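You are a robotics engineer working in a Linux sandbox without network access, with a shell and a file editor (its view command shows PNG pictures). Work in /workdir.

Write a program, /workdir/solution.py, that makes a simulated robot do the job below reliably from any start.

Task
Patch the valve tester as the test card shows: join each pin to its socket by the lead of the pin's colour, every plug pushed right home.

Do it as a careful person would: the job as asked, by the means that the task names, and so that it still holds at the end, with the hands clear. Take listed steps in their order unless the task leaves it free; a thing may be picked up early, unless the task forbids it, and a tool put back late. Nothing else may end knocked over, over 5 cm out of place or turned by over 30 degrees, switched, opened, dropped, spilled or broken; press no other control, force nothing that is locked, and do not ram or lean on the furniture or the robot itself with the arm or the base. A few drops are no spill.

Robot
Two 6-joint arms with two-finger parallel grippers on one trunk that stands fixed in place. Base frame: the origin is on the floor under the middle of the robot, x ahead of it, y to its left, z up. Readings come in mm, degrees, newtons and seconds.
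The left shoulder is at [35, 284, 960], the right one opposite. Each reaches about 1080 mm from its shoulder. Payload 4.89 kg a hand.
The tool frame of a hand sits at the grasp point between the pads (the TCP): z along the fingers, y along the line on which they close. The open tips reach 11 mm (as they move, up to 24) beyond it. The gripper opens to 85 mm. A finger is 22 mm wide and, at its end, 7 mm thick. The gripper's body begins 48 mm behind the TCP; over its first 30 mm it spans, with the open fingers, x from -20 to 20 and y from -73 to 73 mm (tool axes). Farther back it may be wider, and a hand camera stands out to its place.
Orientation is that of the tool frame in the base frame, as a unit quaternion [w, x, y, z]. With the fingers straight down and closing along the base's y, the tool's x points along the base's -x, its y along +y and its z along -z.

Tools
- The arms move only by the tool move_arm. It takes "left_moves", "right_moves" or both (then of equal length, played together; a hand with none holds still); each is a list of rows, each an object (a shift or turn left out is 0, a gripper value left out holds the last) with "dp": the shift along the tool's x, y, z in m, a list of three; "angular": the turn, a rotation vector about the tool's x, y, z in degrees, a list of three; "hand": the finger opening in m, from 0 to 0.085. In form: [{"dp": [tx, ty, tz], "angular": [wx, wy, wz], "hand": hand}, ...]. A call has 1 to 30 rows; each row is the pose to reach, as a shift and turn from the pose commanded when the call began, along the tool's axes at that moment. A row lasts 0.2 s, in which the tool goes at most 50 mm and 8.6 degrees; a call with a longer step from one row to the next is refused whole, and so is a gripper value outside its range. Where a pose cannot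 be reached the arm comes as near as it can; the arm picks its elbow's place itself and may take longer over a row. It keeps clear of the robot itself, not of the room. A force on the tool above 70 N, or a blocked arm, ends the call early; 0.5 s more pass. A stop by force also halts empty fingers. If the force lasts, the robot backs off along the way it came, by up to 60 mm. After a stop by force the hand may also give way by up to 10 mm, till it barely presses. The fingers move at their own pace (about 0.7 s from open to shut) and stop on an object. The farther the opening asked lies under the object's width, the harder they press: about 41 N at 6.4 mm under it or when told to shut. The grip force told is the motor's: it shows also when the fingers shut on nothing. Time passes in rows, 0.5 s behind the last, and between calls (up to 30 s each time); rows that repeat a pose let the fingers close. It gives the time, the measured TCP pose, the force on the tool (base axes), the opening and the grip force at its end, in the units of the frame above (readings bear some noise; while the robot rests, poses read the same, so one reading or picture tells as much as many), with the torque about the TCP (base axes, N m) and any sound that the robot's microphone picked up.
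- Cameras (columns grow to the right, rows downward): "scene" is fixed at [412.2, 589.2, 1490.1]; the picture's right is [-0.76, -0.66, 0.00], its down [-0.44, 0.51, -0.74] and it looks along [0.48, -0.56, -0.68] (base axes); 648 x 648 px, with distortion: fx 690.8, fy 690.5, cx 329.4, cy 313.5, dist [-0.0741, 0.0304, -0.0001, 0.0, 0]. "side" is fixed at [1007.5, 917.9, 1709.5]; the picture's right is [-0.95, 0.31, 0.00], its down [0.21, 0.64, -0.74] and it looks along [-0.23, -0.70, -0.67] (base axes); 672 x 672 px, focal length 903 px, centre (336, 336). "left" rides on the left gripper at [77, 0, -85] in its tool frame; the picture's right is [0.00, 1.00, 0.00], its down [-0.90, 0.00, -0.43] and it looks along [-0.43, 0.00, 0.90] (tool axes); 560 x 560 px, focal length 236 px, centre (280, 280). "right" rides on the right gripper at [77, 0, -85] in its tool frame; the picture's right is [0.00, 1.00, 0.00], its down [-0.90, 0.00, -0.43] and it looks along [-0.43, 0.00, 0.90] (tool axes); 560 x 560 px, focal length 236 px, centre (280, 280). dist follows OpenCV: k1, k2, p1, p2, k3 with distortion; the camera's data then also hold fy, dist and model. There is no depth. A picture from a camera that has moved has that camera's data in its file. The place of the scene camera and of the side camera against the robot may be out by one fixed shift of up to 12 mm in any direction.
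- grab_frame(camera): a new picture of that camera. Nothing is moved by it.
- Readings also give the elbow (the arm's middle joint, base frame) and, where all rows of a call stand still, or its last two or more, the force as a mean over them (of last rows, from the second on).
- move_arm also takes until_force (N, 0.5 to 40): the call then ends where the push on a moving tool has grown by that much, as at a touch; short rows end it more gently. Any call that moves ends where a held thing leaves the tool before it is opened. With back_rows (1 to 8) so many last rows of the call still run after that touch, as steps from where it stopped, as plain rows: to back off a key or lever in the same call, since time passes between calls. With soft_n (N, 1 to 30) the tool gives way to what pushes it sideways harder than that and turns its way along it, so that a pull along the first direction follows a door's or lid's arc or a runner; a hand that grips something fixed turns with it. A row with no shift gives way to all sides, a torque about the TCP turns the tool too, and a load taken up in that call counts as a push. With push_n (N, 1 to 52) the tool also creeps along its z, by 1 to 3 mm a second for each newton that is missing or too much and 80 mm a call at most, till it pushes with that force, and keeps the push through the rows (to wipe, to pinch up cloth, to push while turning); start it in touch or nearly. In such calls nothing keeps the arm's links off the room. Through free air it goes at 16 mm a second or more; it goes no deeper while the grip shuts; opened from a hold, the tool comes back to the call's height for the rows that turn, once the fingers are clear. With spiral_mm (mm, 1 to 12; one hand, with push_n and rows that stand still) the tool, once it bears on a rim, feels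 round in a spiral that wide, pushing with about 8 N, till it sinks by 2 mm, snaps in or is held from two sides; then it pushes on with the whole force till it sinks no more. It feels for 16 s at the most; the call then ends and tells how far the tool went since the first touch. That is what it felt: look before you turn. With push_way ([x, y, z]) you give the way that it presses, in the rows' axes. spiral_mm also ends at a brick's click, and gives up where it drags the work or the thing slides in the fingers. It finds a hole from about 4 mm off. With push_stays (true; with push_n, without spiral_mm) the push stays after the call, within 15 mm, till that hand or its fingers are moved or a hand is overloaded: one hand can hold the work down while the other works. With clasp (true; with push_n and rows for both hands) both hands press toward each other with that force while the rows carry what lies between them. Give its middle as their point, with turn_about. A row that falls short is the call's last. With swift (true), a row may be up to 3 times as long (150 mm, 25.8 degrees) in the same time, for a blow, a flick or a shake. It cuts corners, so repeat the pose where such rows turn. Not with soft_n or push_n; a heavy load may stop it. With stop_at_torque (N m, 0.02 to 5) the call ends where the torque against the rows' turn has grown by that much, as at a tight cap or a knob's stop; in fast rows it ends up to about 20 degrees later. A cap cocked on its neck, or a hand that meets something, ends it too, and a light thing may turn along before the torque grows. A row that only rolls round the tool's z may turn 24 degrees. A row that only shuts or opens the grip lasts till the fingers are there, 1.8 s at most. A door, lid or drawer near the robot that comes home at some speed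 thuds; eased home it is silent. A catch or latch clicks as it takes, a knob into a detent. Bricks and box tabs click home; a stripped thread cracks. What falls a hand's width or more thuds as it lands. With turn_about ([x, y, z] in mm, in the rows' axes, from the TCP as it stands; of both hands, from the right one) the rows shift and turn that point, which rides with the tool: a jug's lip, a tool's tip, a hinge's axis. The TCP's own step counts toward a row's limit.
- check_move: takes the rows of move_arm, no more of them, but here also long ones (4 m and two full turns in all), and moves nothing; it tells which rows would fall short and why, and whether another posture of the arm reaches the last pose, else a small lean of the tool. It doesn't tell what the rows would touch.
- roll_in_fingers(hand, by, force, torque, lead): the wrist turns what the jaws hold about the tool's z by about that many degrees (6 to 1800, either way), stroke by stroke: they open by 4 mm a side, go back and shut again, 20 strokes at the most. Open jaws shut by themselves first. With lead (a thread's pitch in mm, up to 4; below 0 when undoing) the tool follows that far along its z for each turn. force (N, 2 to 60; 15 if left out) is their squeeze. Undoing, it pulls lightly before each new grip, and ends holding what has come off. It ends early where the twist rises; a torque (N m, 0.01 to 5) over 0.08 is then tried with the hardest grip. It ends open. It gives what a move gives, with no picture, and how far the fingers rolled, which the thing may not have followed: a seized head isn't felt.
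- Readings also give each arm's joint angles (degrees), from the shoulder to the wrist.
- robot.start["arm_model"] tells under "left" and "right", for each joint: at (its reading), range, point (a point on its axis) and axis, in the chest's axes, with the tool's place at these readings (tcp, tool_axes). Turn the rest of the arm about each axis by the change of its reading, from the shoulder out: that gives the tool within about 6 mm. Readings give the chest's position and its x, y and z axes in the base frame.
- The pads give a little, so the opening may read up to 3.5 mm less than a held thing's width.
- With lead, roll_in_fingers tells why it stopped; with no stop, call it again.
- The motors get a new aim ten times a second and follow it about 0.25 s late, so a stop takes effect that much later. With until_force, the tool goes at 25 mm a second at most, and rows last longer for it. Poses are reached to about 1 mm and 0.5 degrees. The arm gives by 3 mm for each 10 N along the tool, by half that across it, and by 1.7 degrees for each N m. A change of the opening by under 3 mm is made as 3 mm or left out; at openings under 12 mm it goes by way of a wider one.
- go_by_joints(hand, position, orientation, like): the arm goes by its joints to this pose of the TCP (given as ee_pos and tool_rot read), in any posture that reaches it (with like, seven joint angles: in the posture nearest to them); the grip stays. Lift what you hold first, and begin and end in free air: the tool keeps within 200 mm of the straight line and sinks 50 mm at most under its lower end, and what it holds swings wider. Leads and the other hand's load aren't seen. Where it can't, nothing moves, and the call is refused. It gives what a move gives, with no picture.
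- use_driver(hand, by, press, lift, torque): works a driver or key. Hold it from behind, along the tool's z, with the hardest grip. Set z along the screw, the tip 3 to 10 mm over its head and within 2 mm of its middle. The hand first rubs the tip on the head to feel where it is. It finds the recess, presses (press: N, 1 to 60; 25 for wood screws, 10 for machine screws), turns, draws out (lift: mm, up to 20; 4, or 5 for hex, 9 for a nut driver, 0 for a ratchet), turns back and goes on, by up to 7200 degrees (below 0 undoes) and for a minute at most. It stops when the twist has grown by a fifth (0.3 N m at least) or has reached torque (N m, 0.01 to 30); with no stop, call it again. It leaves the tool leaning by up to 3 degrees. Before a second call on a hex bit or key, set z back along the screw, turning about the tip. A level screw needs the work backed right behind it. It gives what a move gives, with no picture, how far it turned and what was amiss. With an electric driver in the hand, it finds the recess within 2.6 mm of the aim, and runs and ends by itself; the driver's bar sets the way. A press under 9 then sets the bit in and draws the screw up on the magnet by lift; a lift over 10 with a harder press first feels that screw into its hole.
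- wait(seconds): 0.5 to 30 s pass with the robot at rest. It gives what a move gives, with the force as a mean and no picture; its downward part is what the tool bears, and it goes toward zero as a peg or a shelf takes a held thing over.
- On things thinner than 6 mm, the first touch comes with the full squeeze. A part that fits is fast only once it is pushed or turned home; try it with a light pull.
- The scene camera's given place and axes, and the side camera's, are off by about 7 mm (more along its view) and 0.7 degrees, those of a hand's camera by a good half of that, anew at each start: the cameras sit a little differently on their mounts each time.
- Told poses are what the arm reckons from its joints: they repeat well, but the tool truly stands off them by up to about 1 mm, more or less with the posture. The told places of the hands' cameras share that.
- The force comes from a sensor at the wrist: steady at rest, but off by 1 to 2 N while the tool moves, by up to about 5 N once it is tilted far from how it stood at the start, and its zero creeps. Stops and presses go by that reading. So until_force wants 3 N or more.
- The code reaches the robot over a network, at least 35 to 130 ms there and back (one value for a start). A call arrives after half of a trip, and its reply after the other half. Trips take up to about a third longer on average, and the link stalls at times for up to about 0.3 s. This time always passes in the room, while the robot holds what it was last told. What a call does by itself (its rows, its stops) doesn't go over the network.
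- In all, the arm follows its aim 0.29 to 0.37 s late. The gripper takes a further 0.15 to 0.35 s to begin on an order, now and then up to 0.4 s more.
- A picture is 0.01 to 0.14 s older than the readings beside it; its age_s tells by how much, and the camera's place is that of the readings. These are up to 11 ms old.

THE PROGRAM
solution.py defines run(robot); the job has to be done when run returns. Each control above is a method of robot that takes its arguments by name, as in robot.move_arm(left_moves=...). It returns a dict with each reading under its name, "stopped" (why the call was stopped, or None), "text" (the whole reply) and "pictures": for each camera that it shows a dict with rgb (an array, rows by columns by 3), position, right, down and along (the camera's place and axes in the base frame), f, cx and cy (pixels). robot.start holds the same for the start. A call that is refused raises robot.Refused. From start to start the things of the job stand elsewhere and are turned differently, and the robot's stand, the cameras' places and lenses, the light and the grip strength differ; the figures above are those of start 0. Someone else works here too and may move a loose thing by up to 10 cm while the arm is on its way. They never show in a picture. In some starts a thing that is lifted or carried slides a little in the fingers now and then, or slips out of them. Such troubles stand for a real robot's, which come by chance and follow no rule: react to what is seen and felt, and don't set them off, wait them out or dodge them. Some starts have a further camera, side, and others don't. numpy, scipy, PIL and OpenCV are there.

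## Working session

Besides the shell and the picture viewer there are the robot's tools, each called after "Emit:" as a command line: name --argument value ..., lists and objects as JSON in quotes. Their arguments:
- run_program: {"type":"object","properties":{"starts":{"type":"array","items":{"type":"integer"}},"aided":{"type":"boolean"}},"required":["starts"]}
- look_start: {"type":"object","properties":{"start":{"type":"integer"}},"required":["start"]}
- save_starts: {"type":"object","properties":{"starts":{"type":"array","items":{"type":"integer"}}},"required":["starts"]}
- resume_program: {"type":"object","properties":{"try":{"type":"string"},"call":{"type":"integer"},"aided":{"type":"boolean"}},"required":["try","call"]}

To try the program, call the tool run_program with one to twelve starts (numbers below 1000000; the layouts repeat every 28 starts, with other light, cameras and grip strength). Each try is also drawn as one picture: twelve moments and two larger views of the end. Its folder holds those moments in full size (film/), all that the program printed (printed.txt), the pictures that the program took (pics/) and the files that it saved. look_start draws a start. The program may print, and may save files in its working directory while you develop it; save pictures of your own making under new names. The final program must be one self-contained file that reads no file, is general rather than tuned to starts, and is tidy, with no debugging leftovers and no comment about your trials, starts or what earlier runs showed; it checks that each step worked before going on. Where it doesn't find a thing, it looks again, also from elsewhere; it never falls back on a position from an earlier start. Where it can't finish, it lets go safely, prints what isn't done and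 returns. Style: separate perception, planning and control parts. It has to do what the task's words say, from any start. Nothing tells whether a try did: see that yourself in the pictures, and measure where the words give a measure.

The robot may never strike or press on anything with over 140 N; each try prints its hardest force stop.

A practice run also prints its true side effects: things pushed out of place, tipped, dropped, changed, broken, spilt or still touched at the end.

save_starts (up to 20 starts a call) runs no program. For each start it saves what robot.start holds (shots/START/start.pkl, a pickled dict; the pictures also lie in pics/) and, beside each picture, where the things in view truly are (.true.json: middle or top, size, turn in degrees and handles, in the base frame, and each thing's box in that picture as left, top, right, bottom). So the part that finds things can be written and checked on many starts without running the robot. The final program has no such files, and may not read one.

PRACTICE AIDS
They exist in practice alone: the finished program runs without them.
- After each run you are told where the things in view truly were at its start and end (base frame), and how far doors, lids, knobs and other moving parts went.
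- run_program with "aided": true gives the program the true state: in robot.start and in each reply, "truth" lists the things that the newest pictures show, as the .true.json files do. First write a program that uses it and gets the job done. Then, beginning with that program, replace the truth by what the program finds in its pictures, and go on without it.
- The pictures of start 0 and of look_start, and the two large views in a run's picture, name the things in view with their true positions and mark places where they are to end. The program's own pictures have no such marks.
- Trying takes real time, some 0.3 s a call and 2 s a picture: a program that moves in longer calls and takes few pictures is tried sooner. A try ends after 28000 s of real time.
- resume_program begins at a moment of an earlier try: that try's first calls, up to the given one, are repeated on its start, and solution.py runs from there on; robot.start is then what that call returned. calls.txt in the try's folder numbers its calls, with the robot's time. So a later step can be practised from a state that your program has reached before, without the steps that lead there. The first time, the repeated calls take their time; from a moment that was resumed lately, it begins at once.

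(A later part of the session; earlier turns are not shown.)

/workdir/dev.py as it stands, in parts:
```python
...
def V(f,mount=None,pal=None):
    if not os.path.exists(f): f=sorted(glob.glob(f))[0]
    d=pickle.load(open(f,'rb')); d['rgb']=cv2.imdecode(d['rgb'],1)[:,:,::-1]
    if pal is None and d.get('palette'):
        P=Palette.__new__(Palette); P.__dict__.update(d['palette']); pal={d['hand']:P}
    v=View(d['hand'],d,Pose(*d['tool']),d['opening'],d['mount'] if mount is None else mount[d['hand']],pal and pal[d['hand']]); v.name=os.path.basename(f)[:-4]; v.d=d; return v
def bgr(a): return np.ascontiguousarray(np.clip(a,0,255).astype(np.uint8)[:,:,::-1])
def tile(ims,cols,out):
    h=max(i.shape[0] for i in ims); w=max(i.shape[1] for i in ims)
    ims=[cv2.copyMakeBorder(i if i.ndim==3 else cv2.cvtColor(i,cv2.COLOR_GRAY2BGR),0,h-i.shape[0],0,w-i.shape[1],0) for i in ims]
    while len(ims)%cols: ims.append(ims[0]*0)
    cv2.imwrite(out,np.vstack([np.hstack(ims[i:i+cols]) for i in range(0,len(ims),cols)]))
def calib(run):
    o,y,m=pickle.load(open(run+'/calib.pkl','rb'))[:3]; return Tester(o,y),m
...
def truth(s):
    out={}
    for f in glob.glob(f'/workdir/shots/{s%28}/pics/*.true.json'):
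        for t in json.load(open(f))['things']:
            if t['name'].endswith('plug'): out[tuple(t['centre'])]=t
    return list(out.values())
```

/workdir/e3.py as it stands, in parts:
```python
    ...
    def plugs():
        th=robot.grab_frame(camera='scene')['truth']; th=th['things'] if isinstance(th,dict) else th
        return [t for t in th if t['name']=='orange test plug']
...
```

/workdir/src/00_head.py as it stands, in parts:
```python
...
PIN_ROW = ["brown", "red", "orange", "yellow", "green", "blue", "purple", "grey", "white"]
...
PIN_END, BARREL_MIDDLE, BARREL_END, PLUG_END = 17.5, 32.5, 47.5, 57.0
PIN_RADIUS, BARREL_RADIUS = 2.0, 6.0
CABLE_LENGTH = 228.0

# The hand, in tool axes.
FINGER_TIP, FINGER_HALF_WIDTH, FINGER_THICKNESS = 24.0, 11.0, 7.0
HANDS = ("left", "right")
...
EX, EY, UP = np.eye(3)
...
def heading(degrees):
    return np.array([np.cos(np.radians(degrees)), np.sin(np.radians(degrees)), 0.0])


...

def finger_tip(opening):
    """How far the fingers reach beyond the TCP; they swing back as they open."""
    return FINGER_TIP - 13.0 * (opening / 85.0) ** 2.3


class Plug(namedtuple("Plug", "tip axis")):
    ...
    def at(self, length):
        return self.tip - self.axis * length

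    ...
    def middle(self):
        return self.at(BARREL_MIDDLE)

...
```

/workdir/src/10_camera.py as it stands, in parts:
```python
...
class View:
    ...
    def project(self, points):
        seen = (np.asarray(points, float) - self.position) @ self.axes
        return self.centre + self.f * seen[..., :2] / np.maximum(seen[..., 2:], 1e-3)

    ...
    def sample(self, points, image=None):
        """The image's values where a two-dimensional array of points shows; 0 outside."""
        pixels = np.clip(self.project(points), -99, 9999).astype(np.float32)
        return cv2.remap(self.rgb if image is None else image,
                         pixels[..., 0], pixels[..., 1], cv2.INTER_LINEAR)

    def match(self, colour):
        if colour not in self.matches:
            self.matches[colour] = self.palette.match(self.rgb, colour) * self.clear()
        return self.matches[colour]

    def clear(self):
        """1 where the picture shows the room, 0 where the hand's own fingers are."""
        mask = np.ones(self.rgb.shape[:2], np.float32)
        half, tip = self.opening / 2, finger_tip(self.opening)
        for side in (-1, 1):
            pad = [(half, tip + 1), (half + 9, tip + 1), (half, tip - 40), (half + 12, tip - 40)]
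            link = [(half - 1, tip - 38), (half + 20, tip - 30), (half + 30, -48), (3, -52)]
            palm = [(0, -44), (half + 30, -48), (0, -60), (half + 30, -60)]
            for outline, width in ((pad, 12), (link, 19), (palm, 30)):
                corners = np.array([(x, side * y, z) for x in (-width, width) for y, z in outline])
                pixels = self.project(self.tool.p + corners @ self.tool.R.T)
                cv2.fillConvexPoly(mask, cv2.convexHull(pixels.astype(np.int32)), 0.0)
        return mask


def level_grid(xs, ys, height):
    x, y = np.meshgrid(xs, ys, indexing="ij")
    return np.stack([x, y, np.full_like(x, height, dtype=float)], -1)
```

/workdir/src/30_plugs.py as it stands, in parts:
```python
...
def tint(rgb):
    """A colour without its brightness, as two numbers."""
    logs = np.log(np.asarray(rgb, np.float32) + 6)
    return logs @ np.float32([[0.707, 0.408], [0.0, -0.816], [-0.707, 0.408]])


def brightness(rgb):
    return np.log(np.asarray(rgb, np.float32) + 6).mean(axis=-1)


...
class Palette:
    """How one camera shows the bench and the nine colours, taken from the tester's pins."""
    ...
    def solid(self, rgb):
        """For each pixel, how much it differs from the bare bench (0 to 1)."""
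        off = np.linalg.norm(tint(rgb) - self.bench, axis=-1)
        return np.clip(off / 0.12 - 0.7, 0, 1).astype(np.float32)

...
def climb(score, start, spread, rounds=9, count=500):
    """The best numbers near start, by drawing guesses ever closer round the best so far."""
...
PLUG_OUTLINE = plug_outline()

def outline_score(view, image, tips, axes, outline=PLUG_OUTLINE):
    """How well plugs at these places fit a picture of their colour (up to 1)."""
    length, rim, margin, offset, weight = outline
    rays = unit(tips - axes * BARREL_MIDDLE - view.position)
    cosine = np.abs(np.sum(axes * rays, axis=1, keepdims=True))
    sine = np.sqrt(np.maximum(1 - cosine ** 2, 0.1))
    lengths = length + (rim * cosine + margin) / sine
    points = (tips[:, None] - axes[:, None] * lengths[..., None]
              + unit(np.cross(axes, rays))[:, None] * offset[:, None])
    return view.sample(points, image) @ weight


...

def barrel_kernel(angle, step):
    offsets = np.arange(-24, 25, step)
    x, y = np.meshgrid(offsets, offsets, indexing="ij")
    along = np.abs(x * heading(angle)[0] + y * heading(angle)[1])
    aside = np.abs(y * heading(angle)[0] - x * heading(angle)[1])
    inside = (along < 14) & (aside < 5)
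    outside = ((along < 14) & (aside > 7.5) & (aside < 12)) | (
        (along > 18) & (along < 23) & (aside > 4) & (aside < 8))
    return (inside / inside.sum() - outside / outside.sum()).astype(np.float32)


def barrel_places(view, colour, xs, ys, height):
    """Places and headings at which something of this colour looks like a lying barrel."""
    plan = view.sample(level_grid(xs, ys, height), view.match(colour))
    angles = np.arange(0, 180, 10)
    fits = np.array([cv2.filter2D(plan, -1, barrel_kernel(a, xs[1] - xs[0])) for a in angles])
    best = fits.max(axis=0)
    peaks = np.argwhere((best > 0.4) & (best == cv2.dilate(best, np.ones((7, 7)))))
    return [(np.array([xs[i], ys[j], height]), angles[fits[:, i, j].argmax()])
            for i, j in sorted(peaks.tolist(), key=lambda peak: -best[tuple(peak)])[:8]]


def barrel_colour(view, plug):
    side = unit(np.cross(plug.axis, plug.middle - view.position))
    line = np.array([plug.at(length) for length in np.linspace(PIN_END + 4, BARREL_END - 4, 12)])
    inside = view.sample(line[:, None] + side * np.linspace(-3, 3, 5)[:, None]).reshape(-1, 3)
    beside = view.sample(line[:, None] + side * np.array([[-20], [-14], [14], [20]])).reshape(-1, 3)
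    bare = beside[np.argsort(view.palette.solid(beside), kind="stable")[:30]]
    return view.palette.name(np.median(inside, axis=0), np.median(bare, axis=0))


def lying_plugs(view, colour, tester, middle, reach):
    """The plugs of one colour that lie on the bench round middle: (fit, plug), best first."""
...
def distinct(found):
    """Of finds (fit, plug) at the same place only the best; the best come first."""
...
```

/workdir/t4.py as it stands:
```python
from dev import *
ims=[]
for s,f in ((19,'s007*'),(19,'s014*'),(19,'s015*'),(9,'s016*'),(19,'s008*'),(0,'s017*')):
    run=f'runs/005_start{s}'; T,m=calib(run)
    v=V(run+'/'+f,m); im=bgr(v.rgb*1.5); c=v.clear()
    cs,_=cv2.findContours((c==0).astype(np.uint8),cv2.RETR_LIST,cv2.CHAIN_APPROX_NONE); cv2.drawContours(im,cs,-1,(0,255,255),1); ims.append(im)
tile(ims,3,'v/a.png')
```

View /workdir/v/a.png

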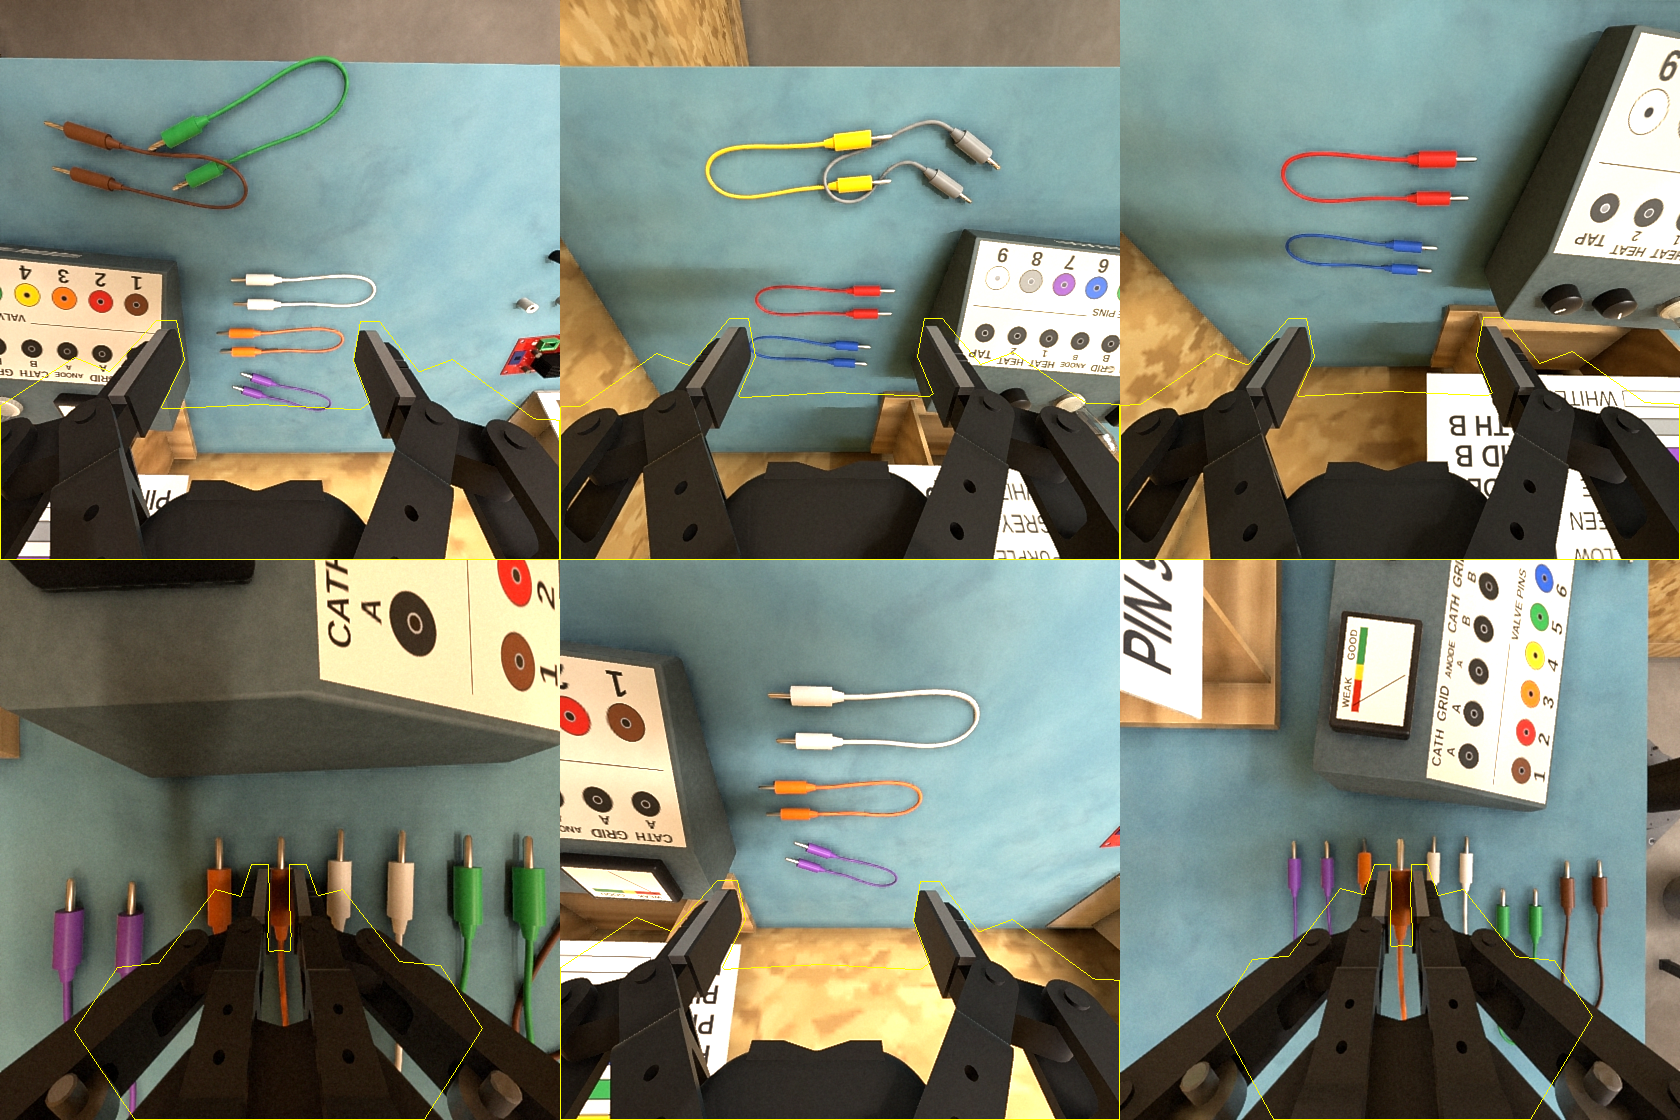

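```bash
cd /workdir && python - <<'EOF'
p='/workdir/src/10_camera.py'; s=open(p).read()
a=s.index("            pad = [(half"); b=s.index("                pixels = self.project(self.tool.p")
s=s[:a]+'''            pad = [(half, tip + 1), (half + 9, tip + 1), (half, tip - 42), (half + 12, tip - 42)]
            link = [(half, tip - 42), (half + 16, tip - 34), (55 + half / 2, -62), (8, -55), (8, -90)]
            palm = [(0, -47), (22, -47), (45, -70), (0, -90)]
            for outline, width in ((pad, 12), (link, 14), (palm, 18)):
                corners = np.array([(x, side * y, z) for x in (-width, width) for y, z in outline])
'''+s[b:]
open(p,'w').write(s)
p='/workdir/src/30_plugs.py'; s=open(p).read()
s=s.replace('''    plan = view.sample(level_grid(xs, ys, height), view.match(colour))
''','''    grid = level_grid(xs, ys, height)
    plan = view.sample(grid, view.match(colour))
    bare = cv2.blur(1 - view.palette.solid(view.sample(grid)), (31, 31))
''')
s=s.replace("best = fits.max(axis=0)\n","best = fits.max(axis=0) * (bare > 0.3)\n")
open(p,'w').write(s)
EOF
python t4.py
cat > t3.py <<'EOF'
from dev import *
import dev
old=Palette.name
def nm(self,rgb,b):
    global last; last=(brightness(rgb)-brightness(b),self.levels,tint(rgb)-self.neutral); return old(self,rgb,b)
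Palette.name=nm
for s in (0,3,5,9,15,19,21,25):
    run=f'runs/005_start{s}'; T,m=calib(run)
    pal={h:Palette([V(f,m) for f in sorted(glob.glob(run+f'/s0*_{h}_run.pkl'))[-4:]],T) for h in HANDS}
    vs=[V(f,m,pal) for f in sorted(glob.glob(run+'/*leads.pkl'))]; tr=truth(s); t0=time.time()
    print(s,T.origin,T.bench)
    for c in PIN_ROW:
        line=f'  {c:7s}'
        for v in vs:
          for fit,p in lying_plugs(v,c,T,v.tool.p,300):
            barrel_colour(v,p)
            line+=f' [{v.hand[0]} {fit:.2f} {p.middle[0]:.0f},{p.middle[1]:.0f} {last[0]:.2f}]'
        print(line,'%.2f'%last[1][c])
EOF
python t3.py | grep -E "^[0-9]|grey|white|brown|orange"
```

```text
0 [792.8 -17.4 782.7] 740.243043343506
  brown   [l 0.91 707,232 -0.47] [l 0.90 741,234 -0.31] [l 0.46 914,240 -0.11] [l 0.43 948,240 -0.05] [r 0.47 995,-598 0.10] [r 0.47 1044,-273 0.01] [r 0.47 645,-494 0.00] [r 0.47 1036,-263 -0.13] [r 0.51 1040,-186 -0.05] [r 0.48 1047,-272 0.21] [r 0.47 1038,-262 -0.15] -0.23
  orange  [l 0.83 915,211 -0.14] [l 0.82 949,212 0.02] [l 0.87 949,211 -0.00] [l 0.86 915,210 -0.05] 0.05
  grey    [l 0.44 869,556 -0.10] [l 0.43 942,319 -0.06] [l 0.41 944,319 -0.07] [r 0.57 645,-102 -0.16] -0.03
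  white   [l 0.74 881,208 0.80] [l 0.70 847,209 0.77] [l 0.82 847,208 0.73] [l 0.73 881,207 0.85] [r 0.84 675,-141 0.27] [r 0.81 709,-142 0.45] [r 0.62 638,-100 2.71] 0.51
3 [ 763.7 -136.1  781.9] 739.4101244245174
  brown   [l 0.95 685,159 -0.19] [l 0.86 652,162 -0.43] [l 0.46 895,162 -0.02] [l 0.44 861,159 -0.10] [l 0.44 1007,46 0.09] [r 0.53 747,-693 -0.15] [r 0.51 594,-595 0.01] [r 0.51 926,-696 -0.04] [r 0.42 595,-578 -0.04] [r 0.41 595,-492 -0.30] [r 0.59 1041,-286 -0.41] [r 0.48 1016,-290 -0.69] -0.25
  orange  [l 0.84 864,131 -0.14] [l 0.83 898,134 -0.06] [l 0.85 864,131 -0.29] [l 0.85 898,134 -0.01] 0.07
  grey    [l 0.60 595,324 -0.33] [r 0.89 670,-209 0.26] [r 0.87 637,-215 0.28] [r 0.59 595,-239 -0.31] [r 0.57 594,-461 -0.41] 0.12
  white   [l 0.69 782,82 0.91] [l 0.66 748,88 0.80] [l 0.58 588,327 2.71] [l 0.97 748,89 0.73] [l 0.90 781,82 0.86] [r 0.54 589,-236 2.69] 0.62
5 [ 775.7 -178.   782.7] 740.1710836932183
  brown   [l 0.93 629,66 -0.61] [l 0.87 663,69 -0.36] [l 0.46 1030,40 0.17] [r 0.53 780,-750 -0.28] [r 0.41 596,-535 -0.05] [r 0.40 596,-612 -0.11] [r 0.56 899,-743 -0.04] -0.33
  orange  [l 0.84 896,53 -0.04] [l 0.83 863,54 0.01] [l 0.85 897,53 -0.13] [l 0.82 864,54 0.08] 0.14
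  grey    [l 0.40 819,402 -0.37] [r 0.75 723,-450 0.37] [r 0.69 756,-455 0.37] [r 0.88 756,-454 0.28] [r 0.63 724,-449 0.10] [r 0.46 1117,-731 -0.17] 0.23
  white   [l 0.82 830,62 0.98] [l 0.78 796,60 0.80] [l 0.56 584,265 2.62] [l 0.50 587,276 2.64] [l 0.47 592,-76 2.36] [l 0.93 830,61 0.90] [l 0.91 796,60 0.79] [r 0.49 593,-269 2.43] 0.73
9 [775.5 -76.4 782.6] 740.135021762925
  brown   [l 0.80 648,142 -0.57] [l 0.73 678,128 -0.42] [l 0.59 1060,80 0.10] [r 0.51 596,-542 0.03] [r 0.49 937,-647 0.06] [r 0.48 749,-647 -0.19] [r 0.44 1112,-646 -0.12] -0.20
  orange  [l 0.83 898,161 -0.18] [l 0.82 864,161 -0.08] [l 0.86 865,161 -0.16] [l 0.84 898,162 -0.56] 0.08
  grey    [l 0.59 596,381 -0.29] [r 0.56 596,-409 -0.33] -0.04
  white   [l 0.69 799,158 0.79] [l 0.62 833,156 0.83] [l 0.55 589,25 2.16] [l 0.55 588,384 2.55] [l 0.46 833,167 0.81] [l 0.79 799,158 0.77] [l 0.71 833,157 0.85] [r 0.87 673,-269 0.29] [r 0.82 706,-264 0.28] [r 0.49 593,-177 2.70] 0.51
15 [767.8 -70.4 782.5] 740.0306223479472
  brown   [l 0.83 691,162 -0.22] [l 0.73 658,169 -0.47] [l 0.55 1058,75 0.09] [r 0.53 594,-537 -0.03] [r 0.52 761,-649 -0.34] [r 0.50 928,-650 -0.01] [r 0.42 594,-433 -0.26] [r 0.46 1101,-649 -0.07] -0.27
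  orange  [l 0.87 864,145 -0.12] [l 0.84 897,149 -0.19] [l 0.87 864,145 -0.24] [l 0.81 897,148 -0.29] 0.08
  grey    [l 0.58 596,386 -0.35] [l 0.56 818,504 -0.22] [r 0.57 596,-154 -0.24] [r 0.50 595,-318 -0.06] [r 0.48 593,-389 -0.36] [r 0.95 730,-296 0.25] -0.01
  white   [l 0.80 789,170 0.71] [l 0.79 821,182 0.76] [l 0.49 590,28 2.29] [l 0.89 789,170 0.69] [l 0.88 821,182 0.76] [r 0.81 730,-297 0.38] [r 0.78 763,-300 0.41] [r 0.89 764,-298 0.35] 0.52
19 [828.  -69.7 783. ] 740.504802977869
  brown   [l 0.87 700,50 -0.61] [l 0.47 1081,51 0.21] [l 0.52 1172,50 0.09] [r 0.50 803,-649 -0.16] [r 0.50 1002,-649 0.08] [r 0.49 647,-545 -0.01] [r 0.47 1049,-269 -0.35] [r 0.48 1050,-268 -0.31] -0.11
  orange  [l 0.86 916,160 -0.19] [l 0.84 949,161 -0.13] [l 0.86 916,160 -0.24] [l 0.86 949,160 -0.37] 0.18
  grey    [l 0.60 646,392 -0.29] [l 0.42 832,230 -0.07] [l 0.41 1064,46 0.10] [r 0.87 705,-241 0.16] [r 0.58 646,-168 -0.18] [r 0.50 647,-407 -0.36] [r 0.40 1109,-639 -0.01] -0.06
  white   [l 0.68 836,186 0.71] [l 0.66 870,186 0.86] [l 0.54 638,394 2.85] [l 0.53 640,24 2.35] [l 0.81 836,186 0.72] [l 0.81 870,186 0.87] 0.44
21 [ 773.  -163.1  783.2] 740.74088895176
  brown   [l 0.95 646,31 -0.49] [l 0.93 675,13 -0.26] [r 0.52 595,-627 -0.01] [r 0.49 969,-747 -0.04] [r 0.49 1036,-311 -0.37] [r 0.44 778,-748 -0.29] -0.28
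  orange  [l 0.85 864,61 0.00] [l 0.85 898,61 0.07] [l 0.86 865,61 -0.03] [l 0.84 898,61 -0.02] 0.12
  grey    [l 0.59 818,404 -0.16] [l 0.59 596,297 -0.30] [l 0.40 794,106 -0.20] [l 0.44 834,166 -0.01] [r 0.75 762,-401 0.29] [r 0.75 728,-401 0.27] [r 0.57 595,-258 -0.34] [r 0.99 728,-400 0.23] [r 0.96 762,-400 0.29] 0.05
  white   [l 0.76 829,59 0.89] [l 0.72 796,62 0.90] [l 0.81 796,62 0.90] [l 0.80 829,60 0.92] 0.57
25 [821.5  -8.7 782.1] 739.6296083480391
  brown   [l 0.90 703,132 -0.49] [l 0.87 734,119 -0.33] [l 0.41 913,239 -0.06] [r 0.51 993,-597 0.12] [r 0.44 850,-598 0.06] [r 0.41 643,-472 0.04] -0.08
  orange  [l 0.84 948,210 -0.05] [l 0.82 914,210 -0.12] [l 0.81 914,211 -0.26] [l 0.75 948,212 -0.21] 0.08
  grey    [l 0.60 646,452 -0.39] [l 0.57 645,82 -0.59] [l 0.52 868,554 -0.14] [r 0.84 770,-261 0.32] [r 0.80 803,-266 0.34] [r 0.56 645,-346 -0.45] [r 0.95 803,-265 0.28] 0.07
  white   [l 0.74 835,229 0.70] [l 0.74 867,239 0.81] [l 0.87 867,239 0.76] [l 0.84 835,229 0.65] [r 0.50 638,-126 2.61] 0.64
```

View /workdir/v/a.png

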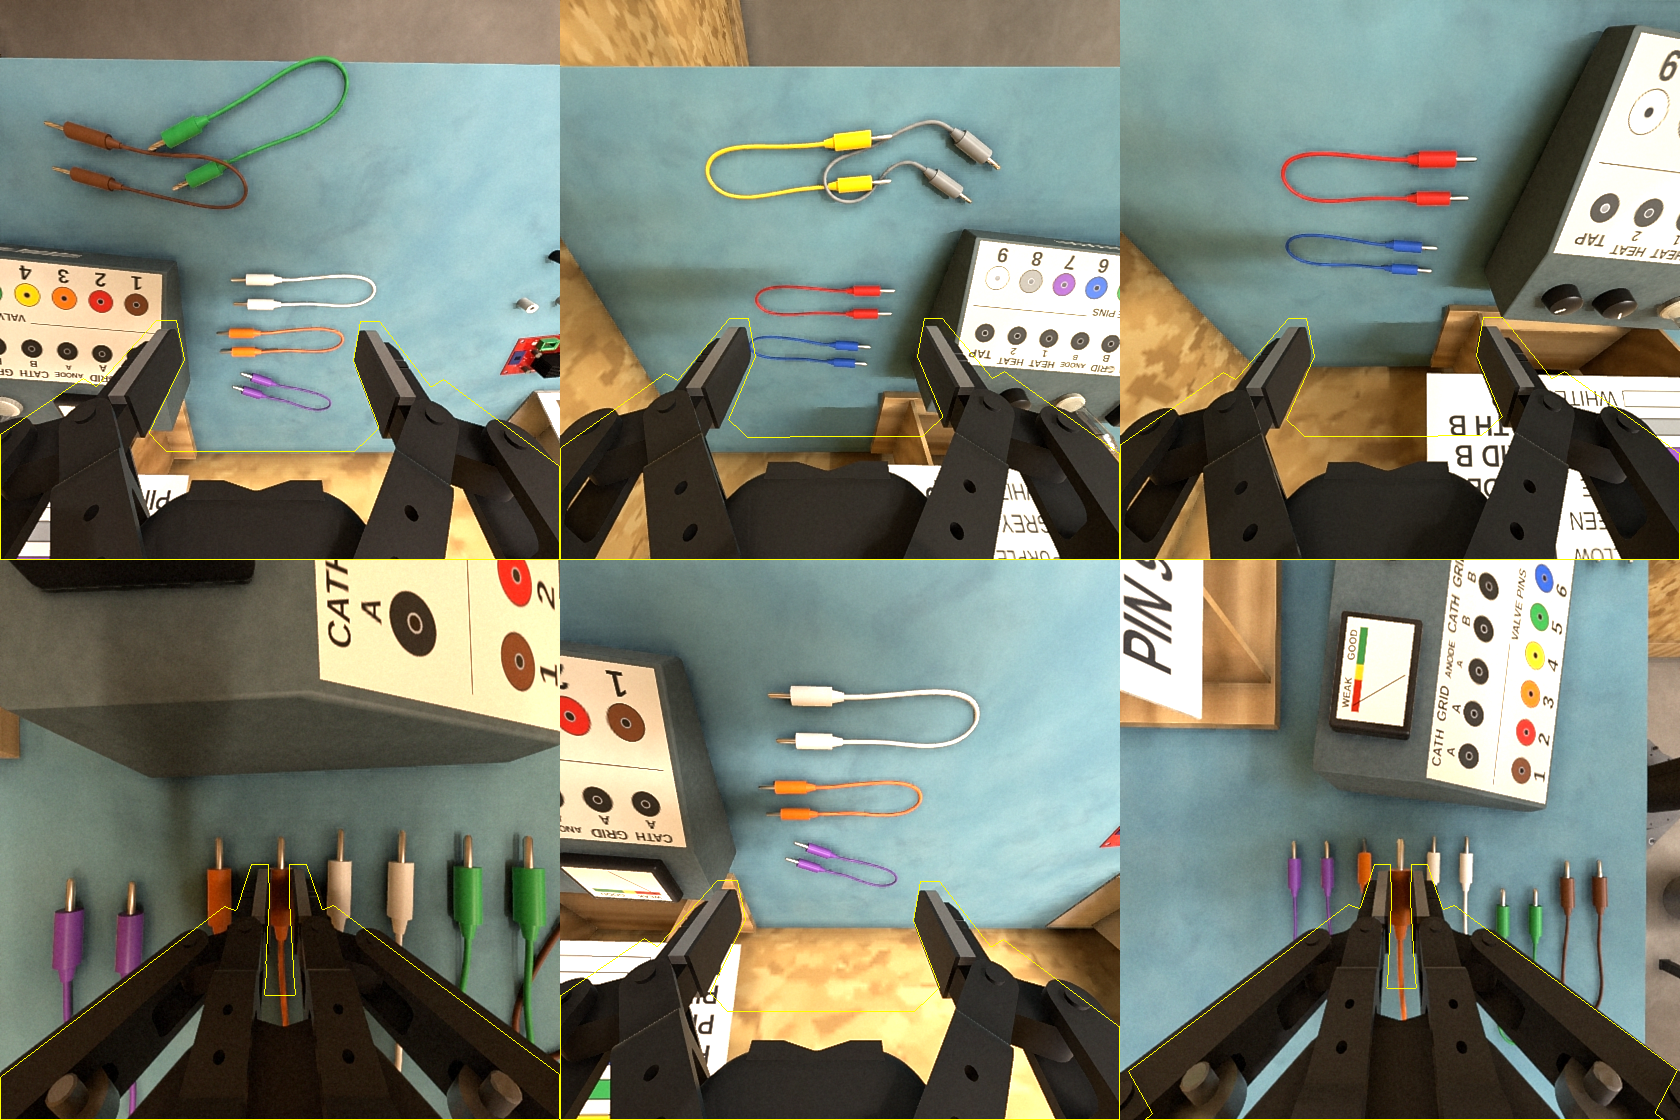

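```bash
cd /workdir && python - <<'EOF'
p='/workdir/src/30_plugs.py'; s=open(p).read()
s=s.replace('''    return view.sample(points, image) @ weight
''','''    seen = view.sample(points, image)
    return seen @ weight - np.abs(seen @ (np.minimum(weight, 0) * np.sign(offset)))
''')
a=s.index("def barrel_kernel"); b=s.index("def barrel_colour")
s=s[:a]+'''def barrel_kernel(angle, step):
    """A barrel at this heading against the strip on its left."""
    offsets = np.arange(-21, 22, step)
    x, y = np.meshgrid(offsets, offsets, indexing="ij")
    along = np.abs(x * heading(angle)[0] + y * heading(angle)[1])
    aside = y * heading(angle)[0] - x * heading(angle)[1]
    inside = (along < 14) & (np.abs(aside) < 5)
    outside = (along < 14) & (aside > 7.5) & (aside < 12)
    return (inside / inside.sum() - outside / outside.sum()).astype(np.float32)


def barrel_places(view, colour, xs, ys, height):
    """Places and headings at which something of this colour looks like a lying barrel."""
    grid = level_grid(xs, ys, height)
    plan = view.sample(grid, view.match(colour))
    bare = cv2.blur(1 - view.palette.solid(view.sample(grid)), (31, 31))
    angles = np.arange(0, 180, 10)
    fits = np.array([np.minimum(*(cv2.filter2D(plan, -1, barrel_kernel(a + flip, xs[1] - xs[0]))
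                                  for flip in (0, 180))) for a in angles])
    best = fits.max(axis=0) * (bare > 0.3)
    peaks = np.argwhere((best > 0.45) & (best == cv2.dilate(best, np.ones((11, 11)))))
    return [(np.array([xs[i], ys[j], height]), angles[fits[:, i, j].argmax()])
            for i, j in sorted(peaks.tolist(), key=lambda peak: -best[tuple(peak)])[:8]]


'''+s[b:]
s=s.replace("def outline_score(view, image, tips, axes, outline=PLUG_OUTLINE):","def outline_score(view, image, tips, axes):").replace("weight = outline\n","weight = PLUG_OUTLINE\n")
open(p,'w').write(s)
EOF
cat > src/35_room.py <<'EOF'
# --- the card and the bench

def find_card(views, tester):
    """The place of the test card, from its pale edges, and how well they fit (0 to 1)."""
    shares = np.linspace(0.06, 0.94, 12)
    half, ones = CARD_WIDTH / 2, np.ones_like(shares)
    edges = np.vstack([np.column_stack(edge) for edge in (
        (half * (2 * shares - 1), 0 * ones, 0 * ones, ones),
        (half * (2 * shares - 1), CARD_HEIGHT * ones, 0 * ones, -ones),
        (-half * ones, CARD_HEIGHT * shares, ones, 0 * ones),
        (half * ones, CARD_HEIGHT * shares, -ones, 0 * ones))])

    def score(x, margins):
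        yaw, lean = np.radians(x[:, 3:4]), np.radians(CARD_LEAN)
        row = np.hstack([np.sin(yaw), -np.cos(yaw), 0 * yaw])[:, None]
        rise = np.cross(UP, row) * np.sin(lean) + UP * np.cos(lean)
        total = 0
        for view in views:
            for margin in margins:
                for way in (1, -1):
                    flat = edges[:, :2] + way * margin * edges[:, 2:]
                    points = x[:, None, :3] + row * flat[:, :1] + rise * flat[:, 1:]
                    total = total + way * view.sample(points, view.match("white")).mean(axis=1)
        return total / len(views) / len(margins)

    start = [*(tester.origin + tester.back * 210 + UP * 70), tester.yaw]
    rough, _ = climb(lambda x: score(x, (8, 20, 40)), start, (50, 70, 12, 8))
    best, fit = climb(lambda x: score(x, (2, 4)), rough, (8, 8, 6, 3))
    return Card(best[:3], best[3]), fit


def bench_ends(views, tester):
    """Where the bare bench ends at its front and at its right, as x and y."""
    step = 4.0
    xs, ys = np.arange(400, 1100, step), np.arange(-1000, 600, step)
    grid = level_grid(xs, ys, tester.bench)
    bare = np.max([view.sample(grid, (1 - view.palette.solid(view.rgb)) * view.clear())
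                   for view in views], axis=0) > 0.5
    return (float(xs[np.argmax(bare.sum(axis=1) * step > 200)]),
            float(ys[np.argmax(bare.sum(axis=0) * step > 100)]))


def is_covered(view, colour, plugs, height):
    """Whether something lies across the lead that joins these two plugs."""
    middle, offsets = (plugs[0].at(PLUG_END) + plugs[1].at(PLUG_END)) / 2, np.arange(-150, 151.0)
    grid = level_grid(middle[0] + offsets, middle[1] + offsets, height + 3)
    ends = [tuple(np.round(plug.at(PIN_END + 5) - grid[0, 0])[:2].clip(0, 300).astype(int))
            for plug in plugs]

    def joined(mask):
        parts = cv2.connectedComponents(mask.astype(np.uint8))[1]
        return parts[ends[0]] == parts[ends[1]] != 0

    own = view.sample(grid, view.match(colour))
    solid = view.sample(grid, view.palette.solid(view.rgb) * view.clear())
    return bool(joined(np.maximum(own, solid) > 0.5) and not joined(own > 0.35))


EOF
python - <<'EOF'
p='/workdir/src/00_head.py'; s=open(p).read()
s=s.replace("CABLE_LENGTH = 228.0\n","CABLE_LENGTH = 228.0\nCARD_WIDTH, CARD_HEIGHT, CARD_LEAN = 380.0, 285.0, 30.0\n")
s+='''class Card:
    """The test card's place: the middle of its lower edge and the heading of its lean."""

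    def __init__(self, origin, yaw):
        self.origin, self.back = np.asarray(origin, float), heading(yaw)
        self.row = np.cross(self.back, UP)
        lean = np.radians(CARD_LEAN)
        self.rise = self.back * np.sin(lean) + UP * np.cos(lean)

    def distance(self, points):
        """How far points lie from the card and the stand under it."""
        offsets = points - self.origin
        card = offsets @ np.column_stack([self.row, self.rise, np.cross(self.row, self.rise)])
        stand = offsets @ np.column_stack([self.row, self.back, UP])
        return np.minimum(
            box_distance(card, (-CARD_WIDTH / 2, 0, -8), (CARD_WIDTH / 2, CARD_HEIGHT, 0)),
            box_distance(stand, (-150, 25, -200), (150, 200, 0)))


'''
s=s.replace('''def finger_tip(''','''def box_distance(points, low, high):
    """How far points lie outside a box; below 0 within it."""
    over = np.maximum(np.subtract(low, points), np.subtract(points, high))
    return np.linalg.norm(np.maximum(over, 0), axis=-1) + np.minimum(over.max(axis=-1), 0)


def finger_tip(''')
open(p,'w').write(s)
EOF
cat > t5.py <<'EOF'
from dev import *
ims=[]
for s in (0,3,5,9,15,19,21,25):
    run=f'runs/005_start{s}'; T,m=calib(run)
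    pal={h:Palette([V(f,m) for f in sorted(glob.glob(run+f'/s0*_{h}_run.pkl'))[-4:]],T) for h in HANDS}
    vs=[V(f,m,pal) for f in sorted(glob.glob(run+'/*leads.pkl'))]; t0=time.time()
    cv=[V(f,m,pal) for f in sorted(glob.glob(run+'/*card.pkl'))]
    C,fit=find_card(cv,T); print(s,C.origin,np.degrees(np.arctan2(C.back[1],C.back[0])).round(1),'%.2f'%fit,T.origin,round(T.yaw,1),bench_ends(vs,T),round(time.time()-t0,1))
    u,w=np.meshgrid(np.arange(-220,220.),np.arange(310,-60.,-1)); im=bgr(cv[0].sample(C.origin+u[...,None]*C.row+w[...,None]*C.rise)); cv2.rectangle(im,(30,25),(410,310),(0,0,255),1); ims.append(im)
    line=''
    for c in PIN_ROW:
        per=[lying_plugs(v,c,T,v.tool.p,300) for v in vs]
        f=distinct(sum(per,[])); line+=f" {c[:3]}:"+','.join('%.2f'%x[0] for x in f)
        if len(f)>1: line+='['+''.join('C' if is_covered(v,c,[f[0][1],f[1][1]],T.bench) else '-' for v,p in zip(vs,per) if len(p)>1)+']'
    print(line,round(time.time()-t0,1))
tile(ims,4,'v/a.png')
EOF
python t5.py
```

```text
0 [1004.1 -103.5  850.7] -1.6 0.52 [792.8 -17.4 782.7] -6.4 (652.0, -592.0) 0.4
 bro:0.90,0.90,0.45[-] red:0.91,0.84[--] ora:0.85,0.85,0.41[C-] yel:0.88,0.80[-] gre:0.95,0.89[--] blu:0.90,0.89,0.44,0.43[--] pur:0.84,0.49,0.46[--] gre:0.40 whi:0.84,0.82,0.80,0.73[---] 15.9
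3 [ 968.9 -124.2  849.3] 0.8 0.45 [ 763.7 -136.1  781.9] 0.8 (600.0, -692.0) 0.4
 bro:0.95,0.86,0.59,0.49,0.45[-] red:0.89,0.88[--] ora:0.85,0.84[--] yel:0.87,0.81[C] gre:0.98,0.96[-] blu:0.95,0.90,0.49[--] pur:0.90,0.88,0.49[C-] gre:0.89,0.87[-] whi:0.97,0.90[--] 14.9
5 [ 982.8 -136.   850.2] -0.7 0.51 [ 775.7 -178.   782.7] -2.1 (604.0, -744.0) 0.4
 bro:0.93,0.86,0.53,0.53[-] red:0.86,0.84[--] ora:0.85,0.81[--] yel:0.80,0.75[-] gre:0.90,0.82[--] blu:0.88,0.87,0.49[C-] pur:0.87,0.85,0.45,0.40[--] gre:0.86,0.74,0.59,0.46,0.43[---] whi:0.92,0.89[--] 16.0
9 [985.8 -92.8 850.8] -1.2 0.53 [775.5 -76.4 782.6] 2.2 (604.0, -644.0) 0.4
 bro:0.77,0.72,0.58,0.47,0.42[C] red:0.95,0.91[--] ora:0.84,0.83,0.46[C-] yel:0.97,0.94[C] gre:0.93,0.90[--] blu:0.94,0.76[--] pur:0.87,0.84,0.43[C] gre: whi:0.87,0.82,0.79,0.70[---] 15.0
15 [982.  -98.7 849.2] -1.5 0.42 [767.8 -70.4 782.5] -0.7 (600.0, -644.0) 0.4
 bro:0.81,0.72,0.55[C] red:0.95,0.94[--] ora:0.87,0.85,0.51[--] yel:0.84,0.79[-] gre:0.91,0.88[-] blu:0.86,0.85,0.55,0.47[--] pur:0.88,0.85,0.48,0.45[-] gre:0.95,0.42,0.40[] whi:0.89,0.88,0.88,0.81[---] 14.5
19 [1008.8 -109.9  855.3] -2.6 0.40 [828.  -69.7 783. ] -6.3 (652.0, -644.0) 0.4
 bro:0.87,0.86,0.50,0.49[-] red:0.93,0.89[--] ora:0.86,0.85[--] yel:0.74,0.72[C] gre:0.97,0.84[C] blu:0.94,0.93,0.54[--] pur:0.80,0.55,0.53,0.41[--] gre:0.85,0.77[-] whi:0.81,0.79,0.46[--] 15.1
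21 [ 974.2 -138.3  850.6] 0.9 0.50 [ 773.  -163.1  783.2] -7.6 (604.0, -740.0) 0.4
 bro:0.95,0.93,0.47,0.45,0.43[C-] red:0.85,0.84[--] ora:0.86,0.84[C-] yel:0.88,0.86[-] gre:0.97,0.88[CC] blu:0.87,0.82[CC] pur:0.87,0.86,0.49,0.40[--] gre:0.99,0.96,0.59,0.44,0.41[---] whi:0.80,0.80,0.55[--] 16.2
25 [1022.    39.5  850.2] 1.3 0.48 [821.5  -8.7 782.1] -3.0 (652.0, -592.0) 0.4
 bro:0.90,0.86,0.44[-] red:0.90,0.89[--] ora:0.84,0.82[--] yel:0.90,0.85[-] gre:0.98,0.90[C] blu:0.88,0.53,0.45[-] pur:0.88,0.52,0.40[--] gre:0.95,0.84,0.49[-] whi:0.85,0.84[--] 15.8
```

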